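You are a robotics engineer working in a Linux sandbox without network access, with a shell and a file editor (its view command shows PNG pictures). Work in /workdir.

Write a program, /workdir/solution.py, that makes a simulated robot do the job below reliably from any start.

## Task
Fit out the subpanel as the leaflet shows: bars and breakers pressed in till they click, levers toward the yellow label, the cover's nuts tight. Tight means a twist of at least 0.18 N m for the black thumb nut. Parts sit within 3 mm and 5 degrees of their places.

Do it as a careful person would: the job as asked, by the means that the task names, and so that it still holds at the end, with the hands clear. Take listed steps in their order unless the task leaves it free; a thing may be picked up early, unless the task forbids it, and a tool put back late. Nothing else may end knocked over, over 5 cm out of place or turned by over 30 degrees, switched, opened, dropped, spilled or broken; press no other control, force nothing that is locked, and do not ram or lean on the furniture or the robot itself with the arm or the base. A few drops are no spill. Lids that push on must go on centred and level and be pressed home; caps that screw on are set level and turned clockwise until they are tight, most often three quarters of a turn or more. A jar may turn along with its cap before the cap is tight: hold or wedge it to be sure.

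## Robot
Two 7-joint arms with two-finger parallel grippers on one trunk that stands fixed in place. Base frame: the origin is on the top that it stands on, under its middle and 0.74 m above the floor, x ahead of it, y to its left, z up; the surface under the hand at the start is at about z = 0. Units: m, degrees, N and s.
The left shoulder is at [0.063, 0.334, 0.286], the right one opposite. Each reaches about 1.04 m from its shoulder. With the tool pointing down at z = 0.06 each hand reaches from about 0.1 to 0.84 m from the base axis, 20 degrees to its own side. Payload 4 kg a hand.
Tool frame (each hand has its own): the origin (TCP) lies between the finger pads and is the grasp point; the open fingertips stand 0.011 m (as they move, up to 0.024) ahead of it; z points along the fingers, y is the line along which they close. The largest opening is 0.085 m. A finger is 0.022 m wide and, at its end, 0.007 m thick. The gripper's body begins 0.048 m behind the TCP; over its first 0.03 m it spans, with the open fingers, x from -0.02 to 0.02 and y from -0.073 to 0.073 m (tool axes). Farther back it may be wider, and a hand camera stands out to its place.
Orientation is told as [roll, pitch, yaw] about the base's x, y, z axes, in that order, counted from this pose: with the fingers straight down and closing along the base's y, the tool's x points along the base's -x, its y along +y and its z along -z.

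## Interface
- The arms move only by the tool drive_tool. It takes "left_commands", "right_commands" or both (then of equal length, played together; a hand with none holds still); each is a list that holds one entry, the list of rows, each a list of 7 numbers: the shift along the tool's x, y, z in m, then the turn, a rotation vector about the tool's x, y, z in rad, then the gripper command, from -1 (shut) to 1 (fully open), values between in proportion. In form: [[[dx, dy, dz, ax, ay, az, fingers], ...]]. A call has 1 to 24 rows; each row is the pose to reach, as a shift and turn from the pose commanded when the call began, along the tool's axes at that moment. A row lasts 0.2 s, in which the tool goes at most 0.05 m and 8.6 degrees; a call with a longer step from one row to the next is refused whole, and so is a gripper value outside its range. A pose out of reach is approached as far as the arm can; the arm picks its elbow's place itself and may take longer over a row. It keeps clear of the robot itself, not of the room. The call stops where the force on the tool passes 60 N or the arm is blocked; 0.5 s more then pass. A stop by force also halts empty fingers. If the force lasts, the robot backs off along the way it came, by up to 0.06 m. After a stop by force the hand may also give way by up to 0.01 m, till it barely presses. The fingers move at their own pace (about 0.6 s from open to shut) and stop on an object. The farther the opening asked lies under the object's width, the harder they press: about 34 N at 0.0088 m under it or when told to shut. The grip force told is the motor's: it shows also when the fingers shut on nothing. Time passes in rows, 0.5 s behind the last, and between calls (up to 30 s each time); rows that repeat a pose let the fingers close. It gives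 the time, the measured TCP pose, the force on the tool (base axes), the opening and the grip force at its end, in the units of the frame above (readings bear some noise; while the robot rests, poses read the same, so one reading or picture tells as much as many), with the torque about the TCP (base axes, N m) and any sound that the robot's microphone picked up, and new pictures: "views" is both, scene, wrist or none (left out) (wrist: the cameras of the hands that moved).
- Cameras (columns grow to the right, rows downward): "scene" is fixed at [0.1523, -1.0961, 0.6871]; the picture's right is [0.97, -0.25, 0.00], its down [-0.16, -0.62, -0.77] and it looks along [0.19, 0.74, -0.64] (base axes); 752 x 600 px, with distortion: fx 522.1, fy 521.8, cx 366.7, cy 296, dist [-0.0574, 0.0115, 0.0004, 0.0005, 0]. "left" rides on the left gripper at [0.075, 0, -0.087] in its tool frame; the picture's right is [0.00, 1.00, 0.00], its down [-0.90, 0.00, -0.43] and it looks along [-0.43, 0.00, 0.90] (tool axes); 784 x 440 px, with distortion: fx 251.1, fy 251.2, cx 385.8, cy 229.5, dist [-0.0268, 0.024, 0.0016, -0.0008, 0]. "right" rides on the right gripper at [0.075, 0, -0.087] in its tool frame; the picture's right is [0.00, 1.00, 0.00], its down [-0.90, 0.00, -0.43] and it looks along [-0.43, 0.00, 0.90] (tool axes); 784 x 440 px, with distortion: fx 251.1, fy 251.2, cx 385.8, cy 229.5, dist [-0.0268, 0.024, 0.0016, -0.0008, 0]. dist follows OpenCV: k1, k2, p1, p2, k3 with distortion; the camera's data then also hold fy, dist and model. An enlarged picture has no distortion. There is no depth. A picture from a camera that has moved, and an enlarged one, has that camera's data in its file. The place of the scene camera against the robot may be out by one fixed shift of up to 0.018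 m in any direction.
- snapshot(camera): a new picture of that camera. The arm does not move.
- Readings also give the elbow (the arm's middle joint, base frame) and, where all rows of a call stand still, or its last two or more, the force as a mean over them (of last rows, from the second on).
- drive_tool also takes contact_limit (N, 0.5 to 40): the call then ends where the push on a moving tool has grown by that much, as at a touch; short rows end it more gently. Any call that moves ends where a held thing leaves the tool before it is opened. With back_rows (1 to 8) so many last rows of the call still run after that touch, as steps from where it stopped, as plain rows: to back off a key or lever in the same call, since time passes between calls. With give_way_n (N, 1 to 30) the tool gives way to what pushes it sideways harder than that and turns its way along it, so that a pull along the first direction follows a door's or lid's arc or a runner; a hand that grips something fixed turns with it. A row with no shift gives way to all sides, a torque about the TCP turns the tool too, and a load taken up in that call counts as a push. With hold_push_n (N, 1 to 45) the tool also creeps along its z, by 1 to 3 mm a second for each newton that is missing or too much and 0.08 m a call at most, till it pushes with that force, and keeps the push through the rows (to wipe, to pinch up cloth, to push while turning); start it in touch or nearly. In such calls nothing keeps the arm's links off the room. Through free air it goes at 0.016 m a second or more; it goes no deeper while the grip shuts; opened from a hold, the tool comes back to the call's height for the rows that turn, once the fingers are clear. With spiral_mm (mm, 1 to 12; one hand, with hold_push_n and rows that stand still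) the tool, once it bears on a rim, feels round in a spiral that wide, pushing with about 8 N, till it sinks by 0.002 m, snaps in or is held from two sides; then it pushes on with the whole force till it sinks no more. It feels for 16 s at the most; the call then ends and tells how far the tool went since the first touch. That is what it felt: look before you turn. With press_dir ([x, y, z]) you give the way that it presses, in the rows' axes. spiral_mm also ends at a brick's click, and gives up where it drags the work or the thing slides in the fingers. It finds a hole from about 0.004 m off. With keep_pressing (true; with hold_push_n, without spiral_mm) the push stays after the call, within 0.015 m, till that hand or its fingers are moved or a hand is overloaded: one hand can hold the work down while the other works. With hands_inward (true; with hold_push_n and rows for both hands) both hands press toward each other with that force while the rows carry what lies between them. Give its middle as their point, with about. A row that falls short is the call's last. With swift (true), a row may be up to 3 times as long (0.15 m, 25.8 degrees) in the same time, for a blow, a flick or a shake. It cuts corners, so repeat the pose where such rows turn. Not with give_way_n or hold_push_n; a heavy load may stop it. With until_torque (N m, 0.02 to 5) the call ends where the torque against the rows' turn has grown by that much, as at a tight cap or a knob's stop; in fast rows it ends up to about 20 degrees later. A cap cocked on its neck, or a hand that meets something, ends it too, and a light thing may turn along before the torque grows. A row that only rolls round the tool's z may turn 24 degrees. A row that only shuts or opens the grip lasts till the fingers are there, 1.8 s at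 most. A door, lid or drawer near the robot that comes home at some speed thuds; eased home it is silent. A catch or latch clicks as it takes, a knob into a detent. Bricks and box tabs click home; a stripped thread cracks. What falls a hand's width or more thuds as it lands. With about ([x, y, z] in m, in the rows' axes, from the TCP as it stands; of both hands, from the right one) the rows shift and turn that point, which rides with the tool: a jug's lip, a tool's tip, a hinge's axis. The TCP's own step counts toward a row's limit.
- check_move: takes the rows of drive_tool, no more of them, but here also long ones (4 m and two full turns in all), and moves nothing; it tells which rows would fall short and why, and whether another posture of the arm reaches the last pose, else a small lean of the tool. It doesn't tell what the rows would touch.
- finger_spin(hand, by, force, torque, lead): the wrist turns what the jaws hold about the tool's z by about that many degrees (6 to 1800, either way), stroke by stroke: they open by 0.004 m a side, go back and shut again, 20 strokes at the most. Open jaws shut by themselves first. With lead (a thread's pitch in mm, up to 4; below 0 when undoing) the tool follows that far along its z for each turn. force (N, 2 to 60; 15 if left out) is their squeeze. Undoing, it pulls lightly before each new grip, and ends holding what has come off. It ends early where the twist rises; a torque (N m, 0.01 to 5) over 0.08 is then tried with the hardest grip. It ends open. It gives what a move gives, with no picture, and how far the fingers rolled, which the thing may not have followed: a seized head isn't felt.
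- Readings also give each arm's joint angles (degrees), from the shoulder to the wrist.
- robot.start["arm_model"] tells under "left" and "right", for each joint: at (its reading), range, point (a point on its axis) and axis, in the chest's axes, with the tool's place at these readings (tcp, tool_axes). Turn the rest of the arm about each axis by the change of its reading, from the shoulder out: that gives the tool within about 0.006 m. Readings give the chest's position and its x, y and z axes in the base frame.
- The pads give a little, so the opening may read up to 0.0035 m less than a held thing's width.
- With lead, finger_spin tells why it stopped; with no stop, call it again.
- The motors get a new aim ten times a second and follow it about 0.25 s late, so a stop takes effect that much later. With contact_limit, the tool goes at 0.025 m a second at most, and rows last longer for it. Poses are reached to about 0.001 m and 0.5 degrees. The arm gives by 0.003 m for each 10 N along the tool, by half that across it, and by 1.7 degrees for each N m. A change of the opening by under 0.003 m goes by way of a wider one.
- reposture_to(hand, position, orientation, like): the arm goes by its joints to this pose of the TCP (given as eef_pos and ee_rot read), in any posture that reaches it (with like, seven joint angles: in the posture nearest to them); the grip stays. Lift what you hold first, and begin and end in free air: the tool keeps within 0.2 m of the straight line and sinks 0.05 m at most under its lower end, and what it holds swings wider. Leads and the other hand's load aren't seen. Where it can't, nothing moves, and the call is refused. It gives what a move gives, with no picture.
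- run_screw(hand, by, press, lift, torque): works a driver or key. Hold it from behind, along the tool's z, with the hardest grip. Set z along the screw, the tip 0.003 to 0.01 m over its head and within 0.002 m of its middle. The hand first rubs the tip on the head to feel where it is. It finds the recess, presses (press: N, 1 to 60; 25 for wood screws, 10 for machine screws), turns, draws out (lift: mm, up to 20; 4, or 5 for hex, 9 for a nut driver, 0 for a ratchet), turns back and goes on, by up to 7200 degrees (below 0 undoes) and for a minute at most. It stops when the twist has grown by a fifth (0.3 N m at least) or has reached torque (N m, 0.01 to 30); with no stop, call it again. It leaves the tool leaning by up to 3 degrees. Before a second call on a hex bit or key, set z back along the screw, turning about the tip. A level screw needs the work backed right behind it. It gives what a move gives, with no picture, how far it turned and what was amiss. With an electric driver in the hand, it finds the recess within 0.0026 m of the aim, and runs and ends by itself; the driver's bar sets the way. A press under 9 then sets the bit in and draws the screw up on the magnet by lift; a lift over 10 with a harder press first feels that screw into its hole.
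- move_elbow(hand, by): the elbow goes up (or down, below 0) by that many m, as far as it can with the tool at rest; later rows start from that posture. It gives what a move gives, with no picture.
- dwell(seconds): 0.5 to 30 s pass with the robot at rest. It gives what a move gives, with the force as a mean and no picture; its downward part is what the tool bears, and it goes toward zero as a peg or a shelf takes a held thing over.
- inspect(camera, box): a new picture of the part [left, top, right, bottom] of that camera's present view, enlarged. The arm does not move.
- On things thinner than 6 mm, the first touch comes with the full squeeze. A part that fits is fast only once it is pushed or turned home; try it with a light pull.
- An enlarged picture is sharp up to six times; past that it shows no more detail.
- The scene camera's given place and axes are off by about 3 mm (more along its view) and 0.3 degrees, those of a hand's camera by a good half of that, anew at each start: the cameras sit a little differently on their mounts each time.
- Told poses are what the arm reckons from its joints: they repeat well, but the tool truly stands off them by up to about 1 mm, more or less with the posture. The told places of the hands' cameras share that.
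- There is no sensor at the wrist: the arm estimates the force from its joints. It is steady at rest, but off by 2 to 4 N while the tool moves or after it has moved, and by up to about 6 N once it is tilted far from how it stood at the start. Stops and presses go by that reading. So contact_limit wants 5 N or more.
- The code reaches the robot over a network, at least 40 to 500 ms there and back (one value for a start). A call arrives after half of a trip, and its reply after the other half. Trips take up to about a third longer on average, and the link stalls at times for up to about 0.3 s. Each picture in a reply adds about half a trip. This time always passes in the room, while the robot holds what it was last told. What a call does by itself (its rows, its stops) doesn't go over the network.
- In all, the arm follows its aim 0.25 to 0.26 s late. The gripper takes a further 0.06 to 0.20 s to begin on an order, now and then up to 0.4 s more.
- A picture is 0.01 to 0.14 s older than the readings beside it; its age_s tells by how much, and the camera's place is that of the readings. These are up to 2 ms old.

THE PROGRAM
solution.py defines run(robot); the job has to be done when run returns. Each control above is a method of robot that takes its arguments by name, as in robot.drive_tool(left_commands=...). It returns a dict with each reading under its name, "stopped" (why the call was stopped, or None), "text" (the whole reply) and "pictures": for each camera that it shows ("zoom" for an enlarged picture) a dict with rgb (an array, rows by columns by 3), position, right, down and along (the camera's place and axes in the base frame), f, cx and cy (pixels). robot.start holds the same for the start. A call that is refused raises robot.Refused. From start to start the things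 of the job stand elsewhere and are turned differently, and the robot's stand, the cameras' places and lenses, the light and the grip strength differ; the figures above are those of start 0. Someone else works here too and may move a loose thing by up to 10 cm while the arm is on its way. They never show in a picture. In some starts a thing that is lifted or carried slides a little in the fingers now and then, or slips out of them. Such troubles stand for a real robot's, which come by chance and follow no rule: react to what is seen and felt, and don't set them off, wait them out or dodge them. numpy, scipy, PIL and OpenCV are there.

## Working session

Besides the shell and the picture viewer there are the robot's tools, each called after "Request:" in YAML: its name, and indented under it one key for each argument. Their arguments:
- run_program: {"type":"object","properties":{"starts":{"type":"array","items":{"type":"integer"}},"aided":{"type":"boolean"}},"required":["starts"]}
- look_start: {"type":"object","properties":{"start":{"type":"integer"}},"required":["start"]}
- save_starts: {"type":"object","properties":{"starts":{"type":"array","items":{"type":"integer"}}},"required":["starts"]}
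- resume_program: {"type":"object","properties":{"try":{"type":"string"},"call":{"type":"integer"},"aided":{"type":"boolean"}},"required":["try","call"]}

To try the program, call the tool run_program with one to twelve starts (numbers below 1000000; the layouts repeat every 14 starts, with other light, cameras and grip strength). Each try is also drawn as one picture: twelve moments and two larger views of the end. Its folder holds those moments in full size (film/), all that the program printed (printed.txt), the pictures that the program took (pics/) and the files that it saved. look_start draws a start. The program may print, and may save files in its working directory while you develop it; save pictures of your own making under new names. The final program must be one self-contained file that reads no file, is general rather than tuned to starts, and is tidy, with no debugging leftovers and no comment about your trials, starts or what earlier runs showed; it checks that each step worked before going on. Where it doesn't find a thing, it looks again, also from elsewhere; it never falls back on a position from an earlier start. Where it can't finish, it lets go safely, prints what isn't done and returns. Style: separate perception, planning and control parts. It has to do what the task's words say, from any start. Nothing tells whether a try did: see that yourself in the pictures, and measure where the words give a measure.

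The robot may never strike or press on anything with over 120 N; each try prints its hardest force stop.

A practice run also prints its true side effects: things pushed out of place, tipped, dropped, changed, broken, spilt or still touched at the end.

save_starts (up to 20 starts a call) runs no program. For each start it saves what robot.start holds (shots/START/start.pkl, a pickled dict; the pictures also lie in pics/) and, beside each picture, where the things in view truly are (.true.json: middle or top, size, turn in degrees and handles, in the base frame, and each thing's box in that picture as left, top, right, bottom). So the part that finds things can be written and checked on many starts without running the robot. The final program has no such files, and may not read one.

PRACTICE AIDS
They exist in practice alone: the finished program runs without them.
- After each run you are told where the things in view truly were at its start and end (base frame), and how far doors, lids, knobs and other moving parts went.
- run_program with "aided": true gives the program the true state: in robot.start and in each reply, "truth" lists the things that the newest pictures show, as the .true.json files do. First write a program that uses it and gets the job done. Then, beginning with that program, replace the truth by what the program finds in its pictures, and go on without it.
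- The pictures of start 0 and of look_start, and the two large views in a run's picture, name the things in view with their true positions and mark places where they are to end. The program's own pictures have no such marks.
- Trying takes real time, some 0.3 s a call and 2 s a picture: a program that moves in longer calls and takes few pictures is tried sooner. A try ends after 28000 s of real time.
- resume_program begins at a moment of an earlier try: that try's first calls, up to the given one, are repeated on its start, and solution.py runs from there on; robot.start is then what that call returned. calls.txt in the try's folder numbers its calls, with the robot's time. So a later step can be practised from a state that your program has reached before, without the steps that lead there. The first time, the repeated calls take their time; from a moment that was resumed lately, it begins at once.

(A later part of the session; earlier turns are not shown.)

```bash
cd /workdir; wc -l src/*.py dev/*.py; cat src/70_job.py
```

```text
   100 src/00_head.py
   112 src/10_shape.py
   111 src/15_models.py
   108 src/17_kinds.py
   225 src/20_fit.py
   249 src/30_find.py
    66 src/35_track.py
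    72 src/40_kin.py
   368 src/45_plan.py
   137 src/60_arm.py
   439 src/70_job.py
   104 dev/base.py
     6 dev/build.py
    11 dev/crops.py
    66 dev/dims.py
    59 dev/dims2.py
    25 dev/dims3.py
    27 dev/dims4.py
    26 dev/dims5.py
     7 dev/ed.py
    27 dev/held.py
    34 dev/held2.py
    14 dev/held3.py
    19 dev/held4.py
    50 dev/lib.py
   162 dev/mock.py
    15 dev/mont.py
    71 dev/rec.py
    21 dev/t_find.py
    29 dev/t_plan.py
    14 dev/tri.py
    12 dev/v1.py
    27 dev/v2.py
    13 dev/v3.py
    15 dev/v4.py
    29 dev/x1.py
    22 dev/x10.py
    42 dev/x11.py
    56 dev/x12.py
    28 dev/x2.py
    47 dev/x3.py
    49 dev/x4.py
    17 dev/x5.py
    33 dev/x6.py
    16 dev/x7.py
    44 dev/x8.py
    31 dev/x9.py
    24 dev/x_survey.py
     7 dev/xn.py
    74 dev/xp.py
  3360 total


# ======================================================================================================================
# Control: the job
# ======================================================================================================================

class Fitter:
    """Works through the leaflet's steps with one arm at a time, while the other waits out of the way."""

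    ATTEMPTS, SEARCHES = 12, 3
    HOVER = 4 * MM
    TIGHTENING_TORQUE = 0.32
    # Where to try next, when a part does not go into its seat: x and y in millimetres, and degrees.
    FEELERS = [standing(x * MM, y * MM, 0, yaw) for x, y, yaw in (
        (0, 0, 0), (0, 0, 0), (0.9, 0, 0), (-0.9, 0, 0), (0, 0.9, 0), (0, -0.9, 0), (0, 0, 0.35), (0, 0, -0.35),
        (1.8, 0, 0), (-1.8, 0, 0), (0, 1.8, 0), (0, -1.8, 0))]

    def __init__(self, robot):
        self.link, self.table = Link(robot), Table()
        self.arms = [Arm(self.link, 'left'), Arm(self.link, 'right')]
        self.planner = Planner(self.table, self.arms)
        self.steps = list(STEPS)
        self.arm, self.held, self.hold, self.taken = self.arms[0], None, None, None
        self.last_seen, self.searches, self.label_known, self.placed = [], 0, False, None

    # Moving about

    @property
    def load(self):
        return self.held and (self.held.shape, self.hold.pose)

    def go(self, arm, joints):
        for posture in self.planner.route(arm, joints, self.load):
            arrived = arm.reposture(posture)
            self.check_grip()
            if not arrived:
                raise Trouble(f'the {arm.side} arm was stopped: {arm.stopped}')

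    def take_over(self, arm):
        """Clear the other arm away, so that this one can work."""
        other = self.planner.other(arm)
        if not self.planner.is_parked(other):
            self.go(other, self.planner.parking[other])
        self.arm = arm

    def prepare(self, arm):
        self.take_over(arm)
        if not arm.calibrated:
            self.study_housing()

    def rise(self):
        top = raised(self.arm.aim, self.arm.width, self.load)
        if distance(top, self.arm.aim) > 3 * MM:
            self.arm.move(top, step=0.02, rest=1)
        self.check_grip()

    def go_and_open(self, arm, joints):
        self.go(arm, joints)
        arm.set_fingers(FULL_OPENING)

    # Finding the things

    def missing(self):
        needed = collections.Counter(kind for kind, _ in self.steps)
        return list((needed - collections.Counter(part.kind for part in self.table.parts)).elements())

    def survey(self):
        """Look over the whole table with both hands, until the housing is found."""
        outer_first = sorted(self.arms, key=lambda arm: -abs(arm.pose[1, 3]))
        for x, aside in ((0.33, 0.0), (0.3, -0.08), (0.36, 0.06)):
            def station(arm, y):
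                return arm.chain.solve(pointing_down(x, arm.outward * (y + aside), 0.34, -90 * arm.outward))

            for arm in outer_first[::-1]:
                self.go(arm, station(arm, 0.6))
            pictures = []
            for self.arm in outer_first:
                for y in (0.6, 0.35, 0.09):
                    self.go_and_open(self.arm, station(self.arm, y))
                    pictures.append(self.arm.look_around(0.65))
                if self.arm is outer_first[0]:
                    self.go(self.arm, self.planner.parking[self.arm])
            housing = find_housing(pictures)
            if housing.score > 0.45:
                self.table.housing, self.table.span = Thing(HOUSING, housing.pose), find_span(pictures)
                leaflet = find_leaflet(pictures, [(HOUSING, housing.pose)])
                if leaflet.score > 0.3:
                    self.table.leaflet = Thing(LEAFLET, leaflet.pose)
                self.take_stock(pictures)
                self.table.room = find_room(pictures, self.table)
                return
        raise Trouble('the housing was not found')

    def forget(self, part):
        self.last_seen.insert(0, part.middle)
        self.table.parts.remove(part)

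    def take_stock(self, pictures):
        """Drop the parts that are no longer where they were, and find those that are missing."""
        for part in list(self.table.parts):
            others = self.table.bodies([part])
            views = [p for p in pictures if in_plain_view(p, part.middle, others) and unit(p.eye - part.middle)[2] > 0.8]
            if views and part.kind is not COVER and max(seen_again(p, part, others).score for p in views) < 0.35:
                self.forget(part)
        self.table.parts += find_parts(pictures, self.missing(), self.table)

    def search(self, kind):
        """Look for a missing part where something was last seen, from several sides, and then all over the table."""
        start = self.last_seen[0] if self.last_seen else self.arm.pose[:3, 3]
        grid = [np.array([x, y, 0]) for x in (0.2, 0.42) for y in np.linspace(self.table.span[0] + 0.13, self.table.span[1] - 0.13, 6)]
        places = [*(self.last_seen[:2] * 3), *sorted(grid, key=lambda place: np.linalg.norm(place - start))]
        views = []
        for place in places:
            if kind not in self.missing():
                break
            if view := self.planner.search_view(place, views[-2:]):
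                views.append(view)
                self.take_over(view.arm)
                self.go_and_open(view.arm, view.joints)
                self.take_stock([view.arm.look_around(0.7)])
        if not self.missing():
            self.last_seen.clear()

    def study_housing(self):
        """From three sides: find the camera's true place on the working hand, and the wall that bears the label."""
        arm, housing = self.arm, self.table.housing
        pictures = []
        for view in self.planner.housing_views(arm):
            self.go_and_open(arm, view.joints)
            pictures.append(arm.look(housing.corners))
        fit = calibrate(pictures, housing, self.table.bodies([housing]))
        if fit.score < 0.6:
            arm.camera_fix[:] = 0
            self.find_housing_again(pictures)
            raise Trouble('the housing is not where it was')
        housing.pose = fit.pose
        if not self.label_known:
            evidence = label_evidence(pictures, housing.pose)
            if abs(evidence) < 0.2:
                raise Trouble('the yellow label was not seen')
            housing.pose, self.label_known = housing.pose @ turn('z', 0 if evidence > 0 else 180), True
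        arm.calibrated = True

    def find_housing_again(self, pictures):
        housing = self.table.housing
        fit = find_housing(pictures, housing.shape)
        if fit.score > 0.5:
            housing.pose = fit.pose @ turn('z', 0 if yaw_gap(yaw_of(fit.pose), yaw_of(housing.pose)) < 90 else 180)

    # Taking a part

    def check_grip(self):
        if self.held and self.arm.width < self.hold.width - 5 * MM:
            self.last_seen.insert(0, (self.arm.pose @ self.hold.pose)[:3, 3])
            self.held = None
            raise Trouble('it slipped out of the fingers')

    def watch(self, part, pictures):
        """Take one more picture of a loose part and bring its pose up to date."""
        pictures.append(self.arm.look(part.corners, 0.012))
        found = refit_resting(pictures, part, self.table.bodies([part]))
        if found.score < LEAST_SCORE:
            self.forget(part)
            self.rise()
            self.arm.set_fingers(FULL_OPENING)
            self.take_stock([self.arm.look_around(0.85)])
            raise Trouble('it is not where it was')
        part.pose = part.kind.nearest_alike(found.pose, part.pose)

    def pick(self, part, hold):
        arm, pictures = self.arm, []

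        def access(greatest_change):
            found = self.planner.access(arm, part.pose, hold, part, SLACKS, LEEWAY)
            if not found or np.abs(found.joints - arm.joints).max() > greatest_change:
                raise Trouble('it lies otherwise than it seemed')
            return found

        self.go_and_open(arm, access(np.inf).joints)
        self.watch(part, pictures)
        grasp, opening = part.pose @ inverse(hold.pose), access(0.6).opening
        arm.opening = opening
        self.planner.failed_grasps.append(grasp)
        arm.move(raised(grasp, opening, (part.shape, hold.pose)), step=0.02, rest=1)
        if not arm.move(shift(z=0.03) @ grasp, step=5 * MM, rest=1, contact_limit=8):
            raise Trouble('the hand met something on its way down')
        self.watch(part, pictures)
        grasp = part.pose @ inverse(hold.pose)
        arm.settle(shift(z=0.03) @ grasp)
        if not arm.move(grasp, step=3 * MM, rest=1, contact_limit=7) and arm.pose[2, 3] > grasp[2, 3] + 2.5 * MM:
            raise Trouble('the fingers met something')
        in_hand = inverse(arm.pose) @ part.pose
        arm.set_fingers(0)
        if abs(arm.width - hold.width) > 3.5 * MM:
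            arm.set_fingers(opening)
            self.rise()
            self.forget(part)
            raise Trouble('the fingers did not close on it as they should')
        self.planner.failed_grasps.pop()
        self.table.parts.remove(part)
        self.taken = frame((in_hand[0, 3], hold.pose[1, 3], in_hand[2, 3]), hold.pose[:3, :3])
        self.held, self.hold = part, hold._replace(pose=self.taken)
        self.rise()

    # Putting it down

    def tool_for(self, pose):
        return pose @ inverse(self.hold.pose)

    def carry_over(self, pose):
        access = self.planner.access(self.arm, pose, self.hold, self.held, leeway=LEEWAY)
        if not access:
            raise Trouble('the hand cannot get down with it there')
        self.go(self.arm, access.joints)
        self.arm.follow([self.arm.aim])

    def let_go(self):
        part, part.pose = self.held, self.arm.pose @ self.hold.pose
        self.held = None
        self.arm.set_fingers(self.hold.width + RELEASE)
        return part

    def set_down(self, place):
        self.carry_over(place)
        held = self.arm.pose @ self.hold.pose
        picture = self.arm.look(carry(held, self.held.shape.corners), 0.015)
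        fit = refit_held(picture, self.held.shape, self.taken, self.hold.pose, self.table.bodies())
        if fit.score > 0.45 and self.planner.access(self.arm, place, self.hold._replace(pose=fit.pose), self.held, leeway=LEEWAY):
            self.hold = self.hold._replace(pose=fit.pose)
        self.arm.move(raised(self.tool_for(place), self.hold.width, self.load), step=0.02)
        if self.arm.move(shift(z=0.008) @ self.tool_for(place), step=5 * MM, contact_limit=7):
            self.arm.lower(0.016, 6)
        self.check_grip()
        if (self.arm.pose @ self.hold.pose)[2, 3] > place[2, 3] + 8 * MM:
            self.table.room[np.linalg.norm(self.table.room[:, :2] - place[:2, 3], axis=1) < 0.08, 2] = 0
            raise Trouble('something is in the way where it should be laid down')
        part = self.let_go()
        part.pose = place
        self.table.parts.append(part)
        self.rise()

    def sight(self, seat):
        """See in one picture how the part sits in the fingers and where the housing stands."""
        housing, part = self.table.housing, self.held
        self.check_grip()
        point = carry(housing.pose, seat[:3, 3])
        around = point + 0.06 * np.array([(1, 0, 0), (-1, 0, 0), (0, 1, 0), (0, -1, 0)])
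        picture = self.arm.look([*carry(self.arm.pose @ self.hold.pose, part.shape.corners), *around], 0.004)
        held = refit_held(picture, part.shape, self.taken, self.hold.pose, self.table.bodies())
        if held.score < 0.4:
            raise Trouble('it does not sit in the fingers as it should')
        self.hold = self.hold._replace(pose=held.pose)
        fit = refit_housing(picture, housing, [*self.table.bodies([housing]), (part.shape, picture.tool @ held.pose)], point)
        if fit.score < 0.45:
            self.arm.calibrated = False
            raise Trouble('the housing is not where it was')
        housing.pose = fit.pose

    def press(self, seat):
        """Push the part down into its seat. Returns whether it is home."""
        kind = self.held.kind
        self.link.clicked = False
        for force in (8, 16, 24):
            def height():
                return (inverse(self.table.housing.pose @ seat) @ self.arm.pose @ self.hold.pose)[2, 3] - kind.thread

            self.arm.lower(max(height(), 0) + 0.004 + force * 0.4 * MM, force)
            self.check_grip()
            if self.link.clicked if kind.clicks else height() < 3.5 * MM and force > 8:
                return True
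            if height() > 3.5 * MM and force > 8:
                break
        return False

    def install(self, seat):
        arm, housing, kind = self.arm, self.table.housing, self.held.kind

        def over_seat(offset):
            return self.tool_for(housing.pose @ shift(z=kind.lead_in + self.HOVER) @ offset)

        self.carry_over(housing.pose @ seat)
        self.sight(seat)
        if not self.planner.access(arm, housing.pose @ seat, self.hold, self.held, leeway=LEEWAY):
            raise Trouble('it has slid too far in the fingers')
        beside = over_seat(shift(x=kind.aside) @ seat)
        arm.settle(raised(beside, self.hold.width, self.load))
        arm.move(beside, step=5 * MM, rest=1, contact_limit=8)
        for number, feeler in enumerate(self.FEELERS):
            if number < 2:
                self.sight(seat)
            arm.settle(over_seat(seat @ feeler))
            if self.press(seat):
                self.let_go()
                return
            arm.move(over_seat(seat @ feeler), step=0.01, rest=1)
        raise Trouble('it does not go into its seat')

    def seen_in_seat(self, kind, seat):
        """From above, with the hand clear: the pose, in its seat's frame, of the part that has been placed there."""
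        housing = self.table.housing
        self.rise()
        corners = carry(housing.pose @ seat, kind.shape.corners)
        picture = self.arm.look(corners, 0.03)
        others = self.table.bodies([housing])
        fit = refit_housing(picture, housing, [*others, (kind.shape, housing.pose @ seat)], corners.mean(0))
        housing.pose = fit.pose if fit.score > 0.45 else housing.pose
        pose = housing.pose @ seat
        if kind.thread:
            guess = vote([picture], kind.shape, pose, twists(z=(14, 1)), self.table.bodies())
            fit = refine([picture], kind.shape, guess.pose, spreads(0.05, 0.05, 3, 0.1, 0.1, 0.1), self.table.bodies())
        else:
            fit = refine([picture], kind.shape, pose, spreads(1, 1, 1, 1, 1, 1), self.table.bodies())
        if fit.score < 0.3:
            self.last_seen.insert(0, corners.mean(0))
            self.placed = None
            raise Trouble('it has not stayed in its seat')
        return inverse(pose) @ fit.pose

    def run_down(self, seat, strokes, height):
        """Turn a nut that is so high over its seat, stroke by stroke. Returns whether the twist rose twice running."""
        arm, hold = self.arm, strokes.hold

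        def turned(degrees):
            return self.table.housing.pose @ seat @ standing(0, 0, height, strokes.first - degrees) @ inverse(hold.pose)

        def arc(step, degrees=strokes.arc):
            return [turned(d) for d in np.linspace(0, degrees, 1 + math.ceil(degrees / step))]

        arm.opening = hold.width + SLACKS[0]
        arm.settle(raised(turned(0), arm.opening))
        if not arm.move(turned(0), step=5 * MM, rest=1, contact_limit=8):
            raise Trouble('the hand met something on its way down')
        rises, fast = 0, 8 if hold.lean else 23
        for _ in range(math.ceil((height / THREAD_PITCH + 2.5) * 360 / strokes.arc)):
            gently = rises or height < 0.5 * MM
            risen = arm.stroke(arc(8 if gently else fast), hold.width - (9 if gently else 6) * MM, self.TIGHTENING_TORQUE)
            degrees = min((45 - yaw_of(inverse(turned(0) @ hold.pose) @ arm.pose @ hold.pose)) % 360 - 45, strokes.arc)
            rises = rises + 1 if risen else 0
            height = max(0.0, height - degrees / 360 * THREAD_PITCH)
            arm.opening = hold.width + RELEASE
            arm.follow([arm.aim, *arc(fast, max(degrees, 0))[::-1]])
            if rises > 1:
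                return True
        return False

    def tighten(self, seat):
        """Run down the nut that has been set on its stud, and see that it is down."""
        strokes = self.planner.strokes(seat)
        if not strokes:
            raise Trouble('there is no room to turn it')
        self.prepare(strokes.arm)
        self.go(strokes.arm, strokes.joints)
        if not self.run_down(seat, strokes, max(0.0, self.seen_in_seat(NUT, seat)[2, 3])):
            raise Trouble('it does not tighten on its stud')
        if self.seen_in_seat(NUT, seat)[2, 3] > 2 * MM:
            raise Trouble('it is not down yet')

    # The steps

    def regain_order(self, seat):
        """After a setback: get the hand up, and lay down what it holds."""
        self.check_grip()
        self.rise()
        if self.held:
            place = self.planner.laying_aside(self.arm, self.held, self.hold, seat)
            self.set_down(self.held.pose if place is None else place)

    def fetch(self, kind, seat):
        """Bring a part one trip nearer to its seat, or into it."""
        if kind in self.missing() and self.searches < self.SEARCHES:
            self.search(kind)
            self.searches += kind in self.missing()
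        transfer = self.planner.transfer(kind, seat)
        if transfer and not transfer.arm.calibrated:
            self.prepare(transfer.arm)
            transfer = self.planner.transfer(kind, seat)
        if not transfer:
            for part in [part for part in self.table.parts if part.kind is kind]:
                self.forget(part)
            raise Trouble('none is in sight and within reach')
        self.prepare(transfer.arm)
        self.pick(transfer.part, transfer.hold)
        if transfer.seat is None:
            self.set_down(transfer.place)
        else:
            self.install(transfer.seat)
            self.placed = transfer.seat

    def advance(self, kind, seat):
        """Take a step as far as one trip goes. Returns whether the part is fitted now."""
        self.regain_order(seat)
        if self.placed is None:
            self.fetch(kind, seat)
        if self.placed is None:
            return False
        if kind.thread:
            self.tighten(seat)
        elif np.linalg.norm(self.seen_in_seat(kind, self.placed)[:3, 3]) > 3 * MM and not kind.clicks:
            raise Trouble('it is not home in its seat')
        self.placed = None
        return True

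    def do_step(self):
        kind, offset = self.steps[0][0], np.array(self.steps[0][1]) * MM
        self.planner.failed_grasps.clear()
        self.searches = 0
        for _ in range(self.ATTEMPTS):
            try:
                if self.advance(kind, frame(offset)):
                    self.table.housing.shape = self.table.housing.shape.joined(kind.shape, offset)
                    self.steps.pop(0)
                    return
            except Trouble as trouble:
                print(f'{kind.name}: {trouble}')
        raise Trouble(f'the {kind.name} could not be fitted')

    def withdraw(self):
        """Lay down whatever is held, and take both hands clear."""
        try:
            self.regain_order(np.eye(4))
        except Trouble:
            if self.held:
                self.arm.lower(TRAVEL_HEIGHT + 0.05, 6)
                self.let_go()
                self.rise()
        with contextlib.suppress(Trouble):
            self.take_over(self.planner.other(self.arm))


def run(robot):
    fitter = Fitter(robot)
    try:
        fitter.survey()
        while fitter.steps:
            fitter.do_step()
        print('The subpanel is fitted out.')
    except Trouble as trouble:
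        print(f'Stopped, as {trouble}. Not done: {", ".join(kind.name for kind, _ in fitter.steps)}.')
    fitter.withdraw()
```

```bash
cd /workdir; cat src/60_arm.py
```

```text
# ======================================================================================================================
# Control: one arm
# ======================================================================================================================

class Link:
    """The line to the robot. It keeps the last readings, and whether the last sound was that of a catch taking."""

    def __init__(self, robot):
        self.robot, self.readings, self.clicked = robot, dict(robot.start), False

    def call(self, control, **arguments):
        try:
            reply = getattr(self.robot, control)(**arguments)
        except self.robot.Refused as refusal:
            raise Trouble(f'{control} was refused: {refusal}') from None
        for sound in re.findall('snap|click|pop', str(reply.get('heard'))):
            self.clicked = sound != 'pop'
        self.readings.update(reply)
        return reply


class Arm:
    """Moves one hand by poses in the base frame and takes its camera's pictures."""

    def __init__(self, link, side):
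        self.link, self.side, self.outward = link, side, 1 if side == 'left' else -1
        self.chain = Chain(link.readings, side)
        self.aim, self.opening, self.stopped = self.pose, FULL_OPENING, None
        self.camera_fix, self.calibrated = np.zeros(6), False
        lens = link.readings['pictures'][side]
        self.focal, self.centre = lens['f'], np.array([lens['cx'], lens['cy']])
        self.picture_size = np.array(lens['rgb'].shape[1::-1])

    def reading(self, name):
        return np.array(self.link.readings[f'{self.side}_{name}'], float)

    @property
    def pose(self):
        return frame(self.reading('eef_pos'), Rotation.from_euler('xyz', self.reading('ee_rot'), degrees=True).as_matrix() @ TOOL_DOWN)

    @property
    def joints(self):
        return np.radians(self.reading('joint angles'))

    @property
    def width(self):
        return float(self.reading('gripper_width'))

    def command(self, control, goal, **arguments):
        """Make a call that should end at the goal. Returns whether it got there without a stop."""
        self.stopped = self.link.call(control, **arguments)['stopped']
        self.aim = self.pose if self.stopped or goal is None else goal
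        return not self.stopped

    def rows(self, poses, openings):
        rows = []
        for pose, opening in zip(poses, openings):
            step, fingers = inverse(self.aim) @ pose, float(np.clip(2 * opening / FULL_OPENING - 1, -1, 1))
            rows.append([*step[:3, 3].tolist(), *rotation_vector(step[:3, :3]).tolist(), fingers])
        return {f'{self.side}_commands': [rows]}

    def follow(self, poses, **options):
        """Drive through the poses, one to a row. Returns whether the last one was commanded without a stop."""
        parts = (poses[first:first + 24] for first in range(0, len(poses), 24))
        return all(self.command('drive_tool', part[-1], views='none', **self.rows(part, [self.opening] * 24), **options) for part in parts)

    def steps(self, waypoints, step, rest=0):
        """Rows along the waypoints, none longer than `step` or 7.5 degrees, easing in and out."""
        poses = [self.aim, *waypoints]
        lengths = [max(distance(a, b) / step, angle_between(a, b) / 7.5, 1e-6) for a, b in itertools.pairwise(poses)]
        marks = np.r_[0, np.cumsum(lengths)]
        sizes = np.ones(math.ceil(marks[-1] - 1e-3) or 1)
        if len(sizes) > 2:
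            sizes = np.r_[0.35, 0.7, sizes[2:], 0.65, 0.3]
        rows = []
        for mark in np.cumsum(sizes) / sizes.sum() * marks[-1]:
            i = min(np.searchsorted(marks, mark, 'right') - 1, len(lengths) - 1)
            rows.append(blend(poses[i], poses[i + 1], min(1.0, (mark - marks[i]) / lengths[i])))
        return rows + rows[-1:] * rest

    def move(self, *waypoints, step=0.044, rest=0, **options):
        return self.follow(self.steps(waypoints, step, rest), **options)

    def settle(self, target):
        """Go to a pose nearby in free air and take out what error remains."""
        self.move(target, step=0.02, rest=1)
        for _ in range(2):
            if distance(self.pose, target) < 0.3 * MM and angle_between(self.pose, target) < 0.25:
                break
            self.aim = self.pose
            self.follow([target] * 2)

    def lower(self, depth, force):
        """Go straight down slowly until the push has grown by the force. Returns whether it did."""
        return not self.move(shift(z=-depth) @ self.aim, step=1.8 * MM, contact_limit=force)

    def reposture(self, joints):
        pose = self.chain.forward(joints)[0]
        angles = Rotation.from_matrix(pose[:3, :3] @ TOOL_DOWN).as_euler('xyz', degrees=True)
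        return self.command('reposture_to', pose, hand=self.side, position=pose[:3, 3].tolist(), orientation=angles.tolist(),
                            like=np.degrees(joints).tolist())

    def set_fingers(self, opening):
        self.opening = min(opening, FULL_OPENING)
        self.follow([self.aim])

    def stroke(self, poses, squeeze, torque):
        """From beside the first pose: shut the fingers to `squeeze` there, and turn through the other poses.

        Returns whether the twist grew by the torque on the way.
        """
        self.aim, openings = self.pose, [self.opening] + [squeeze] * len(poses)
        self.opening, poses = squeeze, [poses[0], *poses][:24]
        if self.command('drive_tool', poses[-1], views='none', until_torque=torque, **self.rows(poses, openings)):
            return False
        if 'torque' not in self.stopped:
            raise Trouble(f'the {self.side} hand was stopped: {self.stopped}')
        return True

    def look(self, points, margin=0.0):
        """An enlarged picture that holds these points and a margin around them."""
        local = carry(inverse(self.pose @ CAMERA_ON_TOOL), np.atleast_2d(points))
        depth = np.maximum(local[:, 2:], 0.02)
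        pixels, border = self.centre + self.focal * local[:, :2] / depth, self.focal * margin / depth + 4
        low, high = (np.clip(v, 0, self.picture_size) for v in ((pixels - border).min(0), (pixels + border).max(0)))
        size = self.picture_size * max(((high - low) / self.picture_size).max(), 1 / 6)
        corner = np.clip((low + high - size) / 2, 0, self.picture_size - size)
        return self.picture(corner, size)

    def look_around(self, share):
        """A picture of a share of the camera's view, on the side away from the fingers."""
        return self.picture(np.array([self.picture_size[0] * (1 - share) / 2, 0]), self.picture_size * share)

    def picture(self, corner, size):
        reply = self.link.call('inspect', camera=self.side, box=[int(round(v)) for v in (*corner, *(corner + size))])
        return Picture(reply['pictures']['zoom'], self.camera_fix, self.pose, self.width)
```

```bash
cd /workdir; cat src/45_plan.py
```

```text
# ======================================================================================================================
# Planning: room, routes and grips
# ======================================================================================================================

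TRAVEL_HEIGHT = 0.13
# How much wider than a part the fingers open to take it (the first that there is room for), and to let it go.
SLACKS, RELEASE = (12 * MM, 8 * MM, 5 * MM), 8 * MM
LEEWAY = 6 * MM
# How far a loose part may stand from where it was seen in the survey.
LOOSE_DOUBT = 3 * MM
FITTING_LEANS = (0, 7.5, 15, 22.5)
# The mast's pole between the arms, as balls.
POLE = (np.linspace((0, 0, 0.1), (-0.12, 0, 0.8), 30), np.full(30, 0.024))

# A part's pose in the tool's frame, its width between the pads, the tool's lean, and whether the hold serves for fitting.
Hold = collections.namedtuple('Hold', 'pose width cost lean fits')
# The posture from which a hand can come straight down to a pose with its fingers so far open, and a cost for tightness.
Access = collections.namedtuple('Access', 'joints opening cost')
# One trip of a part: to a `seat` in the housing's frame, or else to a `place` on the table.
Transfer = collections.namedtuple('Transfer', 'cost arm part hold seat place')
Pick = collections.namedtuple('Pick', 'cost arm hold joints')
WayIn = collections.namedtuple('WayIn', 'arm hold seat access')
# Strokes that turn a nut clockwise by `arc` degrees from the yaw `first` in its seat; `joints` is the posture above that.
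Strokes = collections.namedtuple('Strokes', 'cost arm hold first arc joints')
View = collections.namedtuple('View', 'arm joints yaw offset')


def cheapest(options):
    return min(options, key=lambda option: option.cost, default=None)


def travel(postures):
    """About how many seconds the arm needs to pass through the postures."""
    return sum(0.8 + math.degrees(np.abs(b - a).max()) / 20 for a, b in itertools.pairwise(postures))


def yaw_gap(a, b):
    return abs((a - b + 180) % 360 - 180)


def hold_for(grip, lean, less=0.0):
    """The hold with the tool leaning about the line along which the fingers close, and drawn back by `less`."""
    tool = frame(grip.centre) @ grip.facing @ turn('y', lean) @ frame(axes=TOOL_DOWN)
    return Hold(inverse(tool @ shift(z=grip.bite - less - fingertip(grip.width))), grip.width, abs(lean) / 5 + less / MM, abs(lean), False)


@functools.cache
def holds_of(kind):
    """All the ways to hold a part, the plainest first."""
    holds = []
    for (number, grip), lean in itertools.product(enumerate(kind.grips + kind.spare_grips), np.arange(-135, 136, 7.5)):
        spare, corner = number >= len(kind.grips), 9 * MM * np.abs([math.sin(math.radians(lean)), math.cos(math.radians(lean))]).min()
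        fits = not spare and abs(lean) in FITTING_LEANS
        for less in np.arange(0, min(grip.bite + corner, 10 * MM) + 0.01 * MM, 2.5 * MM):
            hold = hold_for(grip, lean, less)
            points = hand_points(inverse(hold.pose), grip.width + 4 * MM)
            if kind.shape.gap(points[np.linalg.norm(points - kind.shape.middle, axis=1) < kind.shape.radius + 0.02]).min() > 0.9 * MM:
                holds += [hold._replace(pose=turn('z', flip) @ hold.pose, cost=hold.cost + spare, fits=fits) for flip in (0, 180)]
                fits = False
    return sorted(holds, key=lambda hold: hold.cost)


def from_above(pose, hold):
    """Whether the hand comes from above, with its fingers side by side, to hold a part that is so posed."""
    up = hold.pose[:3, :3] @ pose[2, :3]
    return up[2] < -0.56 and abs(up[1]) < 0.2


def ball_gap(points, centres, radii):
    """Each point's distance from the nearest ball."""
    return (cdist(points, centres) - radii).min(1)


@functools.cache
def gripper_points(opening_mm):
    """Points along the gripper's edges, and the corners of its fingertips."""
    sides = [side * (opening_mm / 2 + thickness) * MM for side in (-1, 1) for thickness in (0, 7)]
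    return np.vstack([gripper_shape(opening_mm).points, *itertools.product((-11 * MM, 11 * MM), sides, [fingertip(opening_mm * MM)])])


def hand_points(tool, opening, load=None):
    """Points on the gripper, and on the load (a shape and its pose in the tool's frame)."""
    points = gripper_points(round(opening / MM))
    return carry(tool, points if load is None else np.vstack([points, carry(load[1], load[0].points)]))


def raised(tool, opening, load=None):
    """The pose straight above at which the hand and its load pass over everything."""
    return shift(z=max(0.0, TRAVEL_HEIGHT - hand_points(tool, opening, load)[:, 2].min())) @ tool


class Planner:
    """Finds postures, routes and grips that keep clear of the things and of the robot itself.

    A margin is the room that is left beyond what is wanted; it is below zero where things come too close.
    """

    def __init__(self, table, arms):
        self.table, self.arms, self.failed_grasps = table, arms, []
        self.parking = {arm: arm.chain.solve(pointing_down(0.17, arm.outward * 0.67, 0.30, -60 * arm.outward)) for arm in arms}

    def other(self, arm):
        return self.arms[1 - self.arms.index(arm)]

    def gaps(self, points, without=(), floor=0.0):
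        """Each point's distance from the floor's level and the things, as far as it is under 6 cm."""
        gaps = np.minimum(points[:, 2] - floor, 0.06)
        for thing in self.table.things(without):
            local = carry(inverse(thing.pose), points)
            near = (np.abs(local - thing.shape.middle) < thing.shape.size / 2 + 0.06).all(1)
            if near.any():
                gaps[near] = np.minimum(gaps[near], thing.shape.gap(local[near]) - (LOOSE_DOUBT if thing.kind else 0))
        return gaps

    def arm_margin(self, arm, joints, points, other_joints, without=()):
        """The margin of the links and the given points of the hand to the robot, and of the links to the things."""
        centres, radii, link = arm.chain.links(joints)
        other = self.other(arm).chain
        hand = carry(other.forward(other_joints)[0], [(0, 0, -0.02), (0, 0, -0.09), (0.06, 0, -0.12)])
        balls = [np.concatenate(v) for v in zip(other.links(other_joints), (hand, np.full(3, 0.075)), POLE)]
        moving = link > 0
        return min(ball_gap(points[::3], *balls).min() - 0.015,
                   ball_gap(points[::3], centres[link < 2], radii[link < 2]).min() - 0.012,
                   (ball_gap(centres[moving], *balls) - radii[moving]).min() - 0.015,
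                   (self.gaps(centres[moving], without) - radii[moving]).min() + 0.01)

    def travel_margin(self, arm, joints, opening, load=None, other_joints=None):
        """The margin of a posture that the arm passes through on its travels."""
        points = hand_points(arm.chain.forward(joints)[0], opening, load)
        return min(points[:, 2].min() - (TRAVEL_HEIGHT - 0.015), self.gaps(points[::3]).min() - 0.015,
                   self.arm_margin(arm, joints, points, self.other(arm).joints if other_joints is None else other_joints))

    def route(self, arm, goal, load=None):
        """Postures that lead from the present one to the goal, each within a short swing of the one before."""
        def drawn_in(swing, roll, height):
            joints = arm.chain.solve(pointing_down(*arm.chain.foot + (0.33, 0), height, 0) @ turn('z', 180))
            return np.r_[arm.chain.swing(swing), joints[1:6], roll[6]]

        def margin(joints):
            return self.travel_margin(arm, joints, arm.width, load)

        def keeps(postures, least):
            return all(margin(a + share * (b - a)) > least for a, b in itertools.pairwise(postures)
                       for share in np.linspace(0, 1, 2 + int(np.abs(b - a).max() / 0.08))[1:])

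        start, ways = arm.joints, [[]]
        for height in (0.25, 0.36):
            first, last = drawn_in(start, start, height), drawn_in(goal, goal, height)
            ways += [[(first + last) / 2], [first], [last], [first, last],
                     [first, drawn_in(start, goal, height), last], [first, drawn_in(goal, start, height), last]]
        backed = [self.backed_off(arm, joints) for joints in (start, goal)]
        ways += [[*before, *way, *after] for way in ways for before, after in (([backed[0]], []), ([], [backed[1]]), ([backed[0]], [backed[1]]))]
        ways.sort(key=lambda way: travel([start, *way, goal]))
        at_ends = min(0, margin(start), margin(goal))
        for least, way in itertools.product((at_ends - 2 * MM, at_ends - 8 * MM), ways):
            if keeps([start, *way, goal], least):
                return [p for a, b in itertools.pairwise([start, *way, goal])
                        for p in np.linspace(a, b, 2 + int(abs(arm.chain.swing(b) - arm.chain.swing(a)) / 1.2))[1:]]
        raise Trouble(f'the {arm.side} arm has no free way')

    @staticmethod
    def backed_off(arm, joints):
        """A posture near this one with the hand higher and farther from the robot."""
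        tool = arm.chain.forward(joints)[0]
        inward = unit(np.r_[arm.chain.foot - tool[:2, 3], 0]) * (np.linalg.norm(arm.chain.foot - tool[:2, 3]) > 0.5)
        posture = arm.chain.solve(frame((0.08, 0, 0.04) + 0.08 * inward) @ tool, joints)
        return joints if posture is None else posture

    def start_cost(self, arm, joints):
        """About how long it takes to clear the other arm away, calibrate this one and bring it into a posture."""
        other = self.other(arm)
        clearing = 0 if self.is_parked(other) else travel([other.joints, self.parking[other]]) + 5
        return clearing + 15 * (not arm.calibrated) + travel([arm.joints, joints])

    def is_parked(self, arm):
        return distance(arm.pose, arm.chain.forward(self.parking[arm])[0]) < 0.02

    def views(self, arms, point, offsets, height):
        """Postures from which a hand's camera looks down on a point that lies one of the offsets ahead of it."""
        for arm, yaw, offset in itertools.product(arms, range(0, 360, 15), offsets):
            tool = standing(*point[:2], height, yaw) @ pointing_down(CAMERA_ON_TOOL[0, 3] - offset, 0, 0, 0)
            joints = arm.chain.solve(tool)
            if joints is not None and self.travel_margin(arm, joints, FULL_OPENING, None, self.parking[self.other(arm)]) > 0.01:
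                yield View(arm, joints, yaw, offset)

    def search_view(self, point, earlier):
        """A view of the point, from another side than the earlier ones."""
        def cost(view):
            novelty = min([90, *(yaw_gap(view.yaw, v.yaw) for v in earlier)])
            return self.start_cost(view.arm, view.joints) + 100 * view.offset - novelty / 3
        return min(self.views(self.arms, point, (0.07, 0.17), 0.26), key=cost, default=None)

    def housing_views(self, arm):
        """Three views of the housing from far apart, if possible facing its long walls."""
        housing = self.table.housing.pose

        def merit(views):
            apart = min(yaw_gap(a.yaw, b.yaw) for a, b in itertools.combinations(views, 2))
            walls = sum(any(v.offset > 0.15 and yaw_gap(v.yaw, yaw_of(housing) + side) < 25 for v in views) for side in (90, -90))
            return min(apart, 80) + 40 * walls - travel([arm.joints, *(v.joints for v in views)])

        views = sorted(self.views([arm], housing[:3, 3], (0.1, 0.2), 0.24), key=lambda v: v.joints[6])
        triples = [*itertools.combinations(views, 3), *itertools.combinations(views[::-1], 3)]
        if not triples:
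            raise Trouble(f'the {arm.side} hand cannot look at the housing')
        return max(triples, key=merit)

    def access(self, arm, pose, hold, part, slacks=(RELEASE,), leeway=0.0):
        """How the arm gets down to the part in this hold, were the part at this pose; None if it cannot.

        With a leeway, a plan that was made before is kept although the margins have shrunk a little.
        """
        tool, load, without = pose @ inverse(hold.pose), (part.shape, hold.pose), [part]
        if (joints := arm.chain.solve(tool, leeway=leeway)) is None:
            return None
        floor = min(carry(pose, part.shape.points)[:, 2].min(), 4 * MM)

        def clearance(slack):
            points = hand_points(tool, min(hold.width + slack, FULL_OPENING))
            return min(self.gaps(points, without, floor).min(), slack / 2)

        slack = max(slacks, key=clearance)
        opening, gap = min(hold.width + slack, FULL_OPENING), clearance(slack)
        if gap < 1.2 * MM - leeway / 8:
            return None
        top, margin, at_limit = raised(tool, opening, load), np.inf, np.inf
        for share in (0, 0.5, 1):
            tool_there = blend(tool, top, share)
            if (joints := arm.chain.solve(tool_there, joints, leeway)) is None:
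                return None
            points = hand_points(tool_there, opening, load)
            margin = min(margin, self.arm_margin(arm, joints, points, self.parking[self.other(arm)], without))
            at_limit = min(at_limit, np.degrees(np.minimum(joints - arm.chain.low, arm.chain.high - joints)).min())
            if margin < -leeway:
                return None
        cost = 2 * max(0, slacks[0] / 2 - gap) / MM + 0.5 * max(0, 14 - hand_points(tool, opening)[:, 2].min() / MM)
        cost += 0.5 * max(0, 10 - at_limit) + max(0, 12 - margin / MM)
        cost += 25 * sum(distance(tool, t) < 0.006 and angle_between(tool, t) < 20 for t in self.failed_grasps)
        return Access(joints, opening, cost)

    def ways_in(self, part, seat):
        """The ways to bring a part into the seat. The tool leans only as far as it must to have room."""
        ways, known = [], {}
        for lean in FITTING_LEANS:
            holds = [hold for hold in holds_of(part.kind) if hold.fits and hold.lean == lean]
            for arm, hold, degrees in itertools.product(self.arms, holds, part.kind.turns):
                turned = seat @ turn('z', degrees)
                key = arm, (np.round(turned @ inverse(hold.pose), 3) + 0.0).tobytes()
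                if key not in known:
                    known[key] = self.access(arm, self.table.housing.pose @ turned, hold, part)
                if known[key]:
                    ways.append(WayIn(arm, hold, turned, known[key]))
            if any(way.access.cost < 7 for way in ways):
                break
        return ways

    def fitting(self, part, pose, ways):
        """The best trip straight into the seat by one of these ways, for a part at this pose; or None."""
        transfers = []
        for _, group in itertools.groupby(ways if tilt_of(pose) < 15 else (), lambda way: (way.arm, id(way.hold))):
            group = list(group)
            if pick := self.access(group[0].arm, pose, group[0].hold, part, SLACKS):
                for arm, hold, seat, put in group:
                    cost = self.start_cost(arm, pick.joints) + travel([pick.joints, put.joints]) + pick.cost + 2 * put.cost
                    transfers.append(Transfer(cost + hold.cost, arm, part, hold, seat, None))
        return cheapest(transfers)

    def strokes(self, seat):
        """The best strokes for running a nut down at this seat, or None. The tool leans only where it has no room to roll."""
        nut, options = Thing(NUT.shape, self.table.housing.pose @ seat, NUT), []
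        for size in FITTING_LEANS:
            for arm, lean in itertools.product(self.arms, {size, -size}):
                hold = hold_for(NUT.grips[0], lean)
                free = [self.access(arm, nut.pose @ turn('z', -15 * i), hold, nut, SLACKS[:1]) for i in range(24)] * 2
                for first, count in itertools.product(range(24), range(4, 14)):
                    arc = free[first:first + count]
                    if all(arc) and np.abs(np.diff([access.joints for access in arc], axis=0)).max() < 1:
                        cost = self.start_cost(arm, arc[0].joints) + 4 * max(access.cost for access in arc) + 600 / (count - 1) + 5 * size
                        options.append(Strokes(cost, arm, hold, -15 * first, 15 * (count - 1), arc[0].joints))
            if options and cheapest(options).cost < 100:
                break
        return cheapest(options)

    def free_spots(self, part, seat):
        """Spots on the bare table, the handiest for this part and its seat first."""
        room = self.table.room[self.table.room[:, 2] > part.shape.size[:2].min() / 2 + 0.02]
        room = room[self.gaps(np.c_[room[:, :2], np.full(len(room), 0.07)], [part]) > 0.035]
        from_feet = cdist(room[:, :2], [arm.chain.foot for arm in self.arms]).min(1)
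        goal = carry(self.table.housing.pose, seat[:3, 3])
        cost = np.linalg.norm(room[:, :2] - goal[:2], axis=1) + 0.5 * np.linalg.norm(room[:, :2] - part.middle[:2], axis=1)
        cost += 5 * np.maximum(0, 0.25 - from_feet) - 4 * np.minimum(room[:, 2], 0.07)
        spots = []
        for spot in room[np.argsort(cost), :2]:
            if all(np.linalg.norm(spot - other) > 0.05 for other in spots):
                spots.append(spot)
        return spots[:25]

    def fits_on_table(self, part, pose):
        points = carry(pose, part.shape.points[::5])
        room = self.table.room[cdist(points[:, :2], self.table.room[:, :2]).argmin(1), 2]
        gaps = [shape.gap(carry(inverse(at), points)).min() for shape, at in self.table.bodies([part])]
        return room.min() > 0.014 and min(gaps) > 0.025

    def places(self, part, seat, rest):
        """Poses on the table in which the part can be laid, a list for each spot."""
        for spot in self.free_spots(part, seat):
            poses = [standing(*spot, 0, yaw) @ rest for yaw in range(0, 360, 30)]
            yield [pose for pose in poses if self.fits_on_table(part, pose)]

    def setting_down(self, part, picks, places, onward):
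        """The best trip with one of the picks to one of the places. `onward` tells the cost of going on from a place."""
        transfers = []
        for poses in places:
            puts = [Transfer(pick.cost + travel([pick.joints, put.joints]) + put.cost, pick.arm, part, pick.hold, None, pose)
                    for pose, pick in itertools.product(poses, picks)
                    if (put := self.access(pick.arm, pose, pick.hold, part))]
            options = {id(put.place): put for put in sorted(puts, key=lambda put: -put.cost)}
            for put in sorted(options.values(), key=lambda put: put.cost)[:6]:
                if following := onward(put.place):
                    transfers.append(put._replace(cost=put.cost + following.cost))
            if len(transfers) > 5:
                break
        return cheapest(transfers)

    def picks(self, part, pose, rest, count):
        """The best few ways to take up a part at this pose so that it can be laid down in the given rest."""
        picks = []
        for hold in holds_of(part.kind):
            if len(picks) >= count and 2 * hold.cost > sorted(pick.cost for pick in picks)[count - 1]:
                break
            laid = hand_points(rest @ inverse(hold.pose), hold.width + RELEASE) if from_above(pose, hold) and from_above(rest, hold) else None
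            for arm in self.arms if laid is not None and laid[:, 2].min() > 1.5 * MM else ():
                if access := self.access(arm, pose, hold, part, SLACKS):
                    cost = 2 * hold.cost + access.cost + 0.5 * self.start_cost(arm, access.joints)
                    picks.append(Pick(cost, arm, hold, access.joints))
        picks.sort(key=lambda pick: pick.cost)
        return picks[:count] + [pick for pick in picks[count:] if pick.arm is not picks[0].arm][:1]

    def relay(self, part, seat, ways):
        """A trip to a better place on the table, for a part that lies too near an arm's foot, too far off or tumbled."""
        def onward(rest, place):
            if tilt_of(rest) == 0:
                return self.fitting(part, place, ways)
            return cheapest(pick for better in part.kind.better_rests(rest) for pick in self.picks(part, place, better, 1))

        lying = part.kind.rest_of(part.pose)
        for rest in [*part.kind.better_rests(lying), lying]:
            picks = self.picks(part, part.pose, rest, 3)
            if picks and (transfer := self.setting_down(part, picks, self.places(part, seat, rest), functools.partial(onward, rest))):
                return transfer
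        return None

    def transfer(self, kind, seat):
        """The next trip that brings a part of this kind to the seat, or nearer to it."""
        parts = sorted((part for part in self.table.parts if part.kind is kind), key=lambda part: tilt_of(part.pose))
        ways = self.ways_in(parts[0], seat) if parts else []
        direct = cheapest(filter(None, (self.fitting(part, part.pose, ways) for part in parts)))
        return direct or next(filter(None, (self.relay(part, seat, ways) for part in parts if ways)), None)

    def laying_aside(self, arm, part, hold, seat):
        """Where an arm can lay down the part that it holds, or None."""
        pick = Pick(0, arm, hold, arm.joints)
        for rest in part.kind.rests:
            if from_above(rest, hold) and (transfer := self.setting_down(part, [pick], self.places(part, seat, rest), lambda _: pick)):
                return transfer.place
        return None
```

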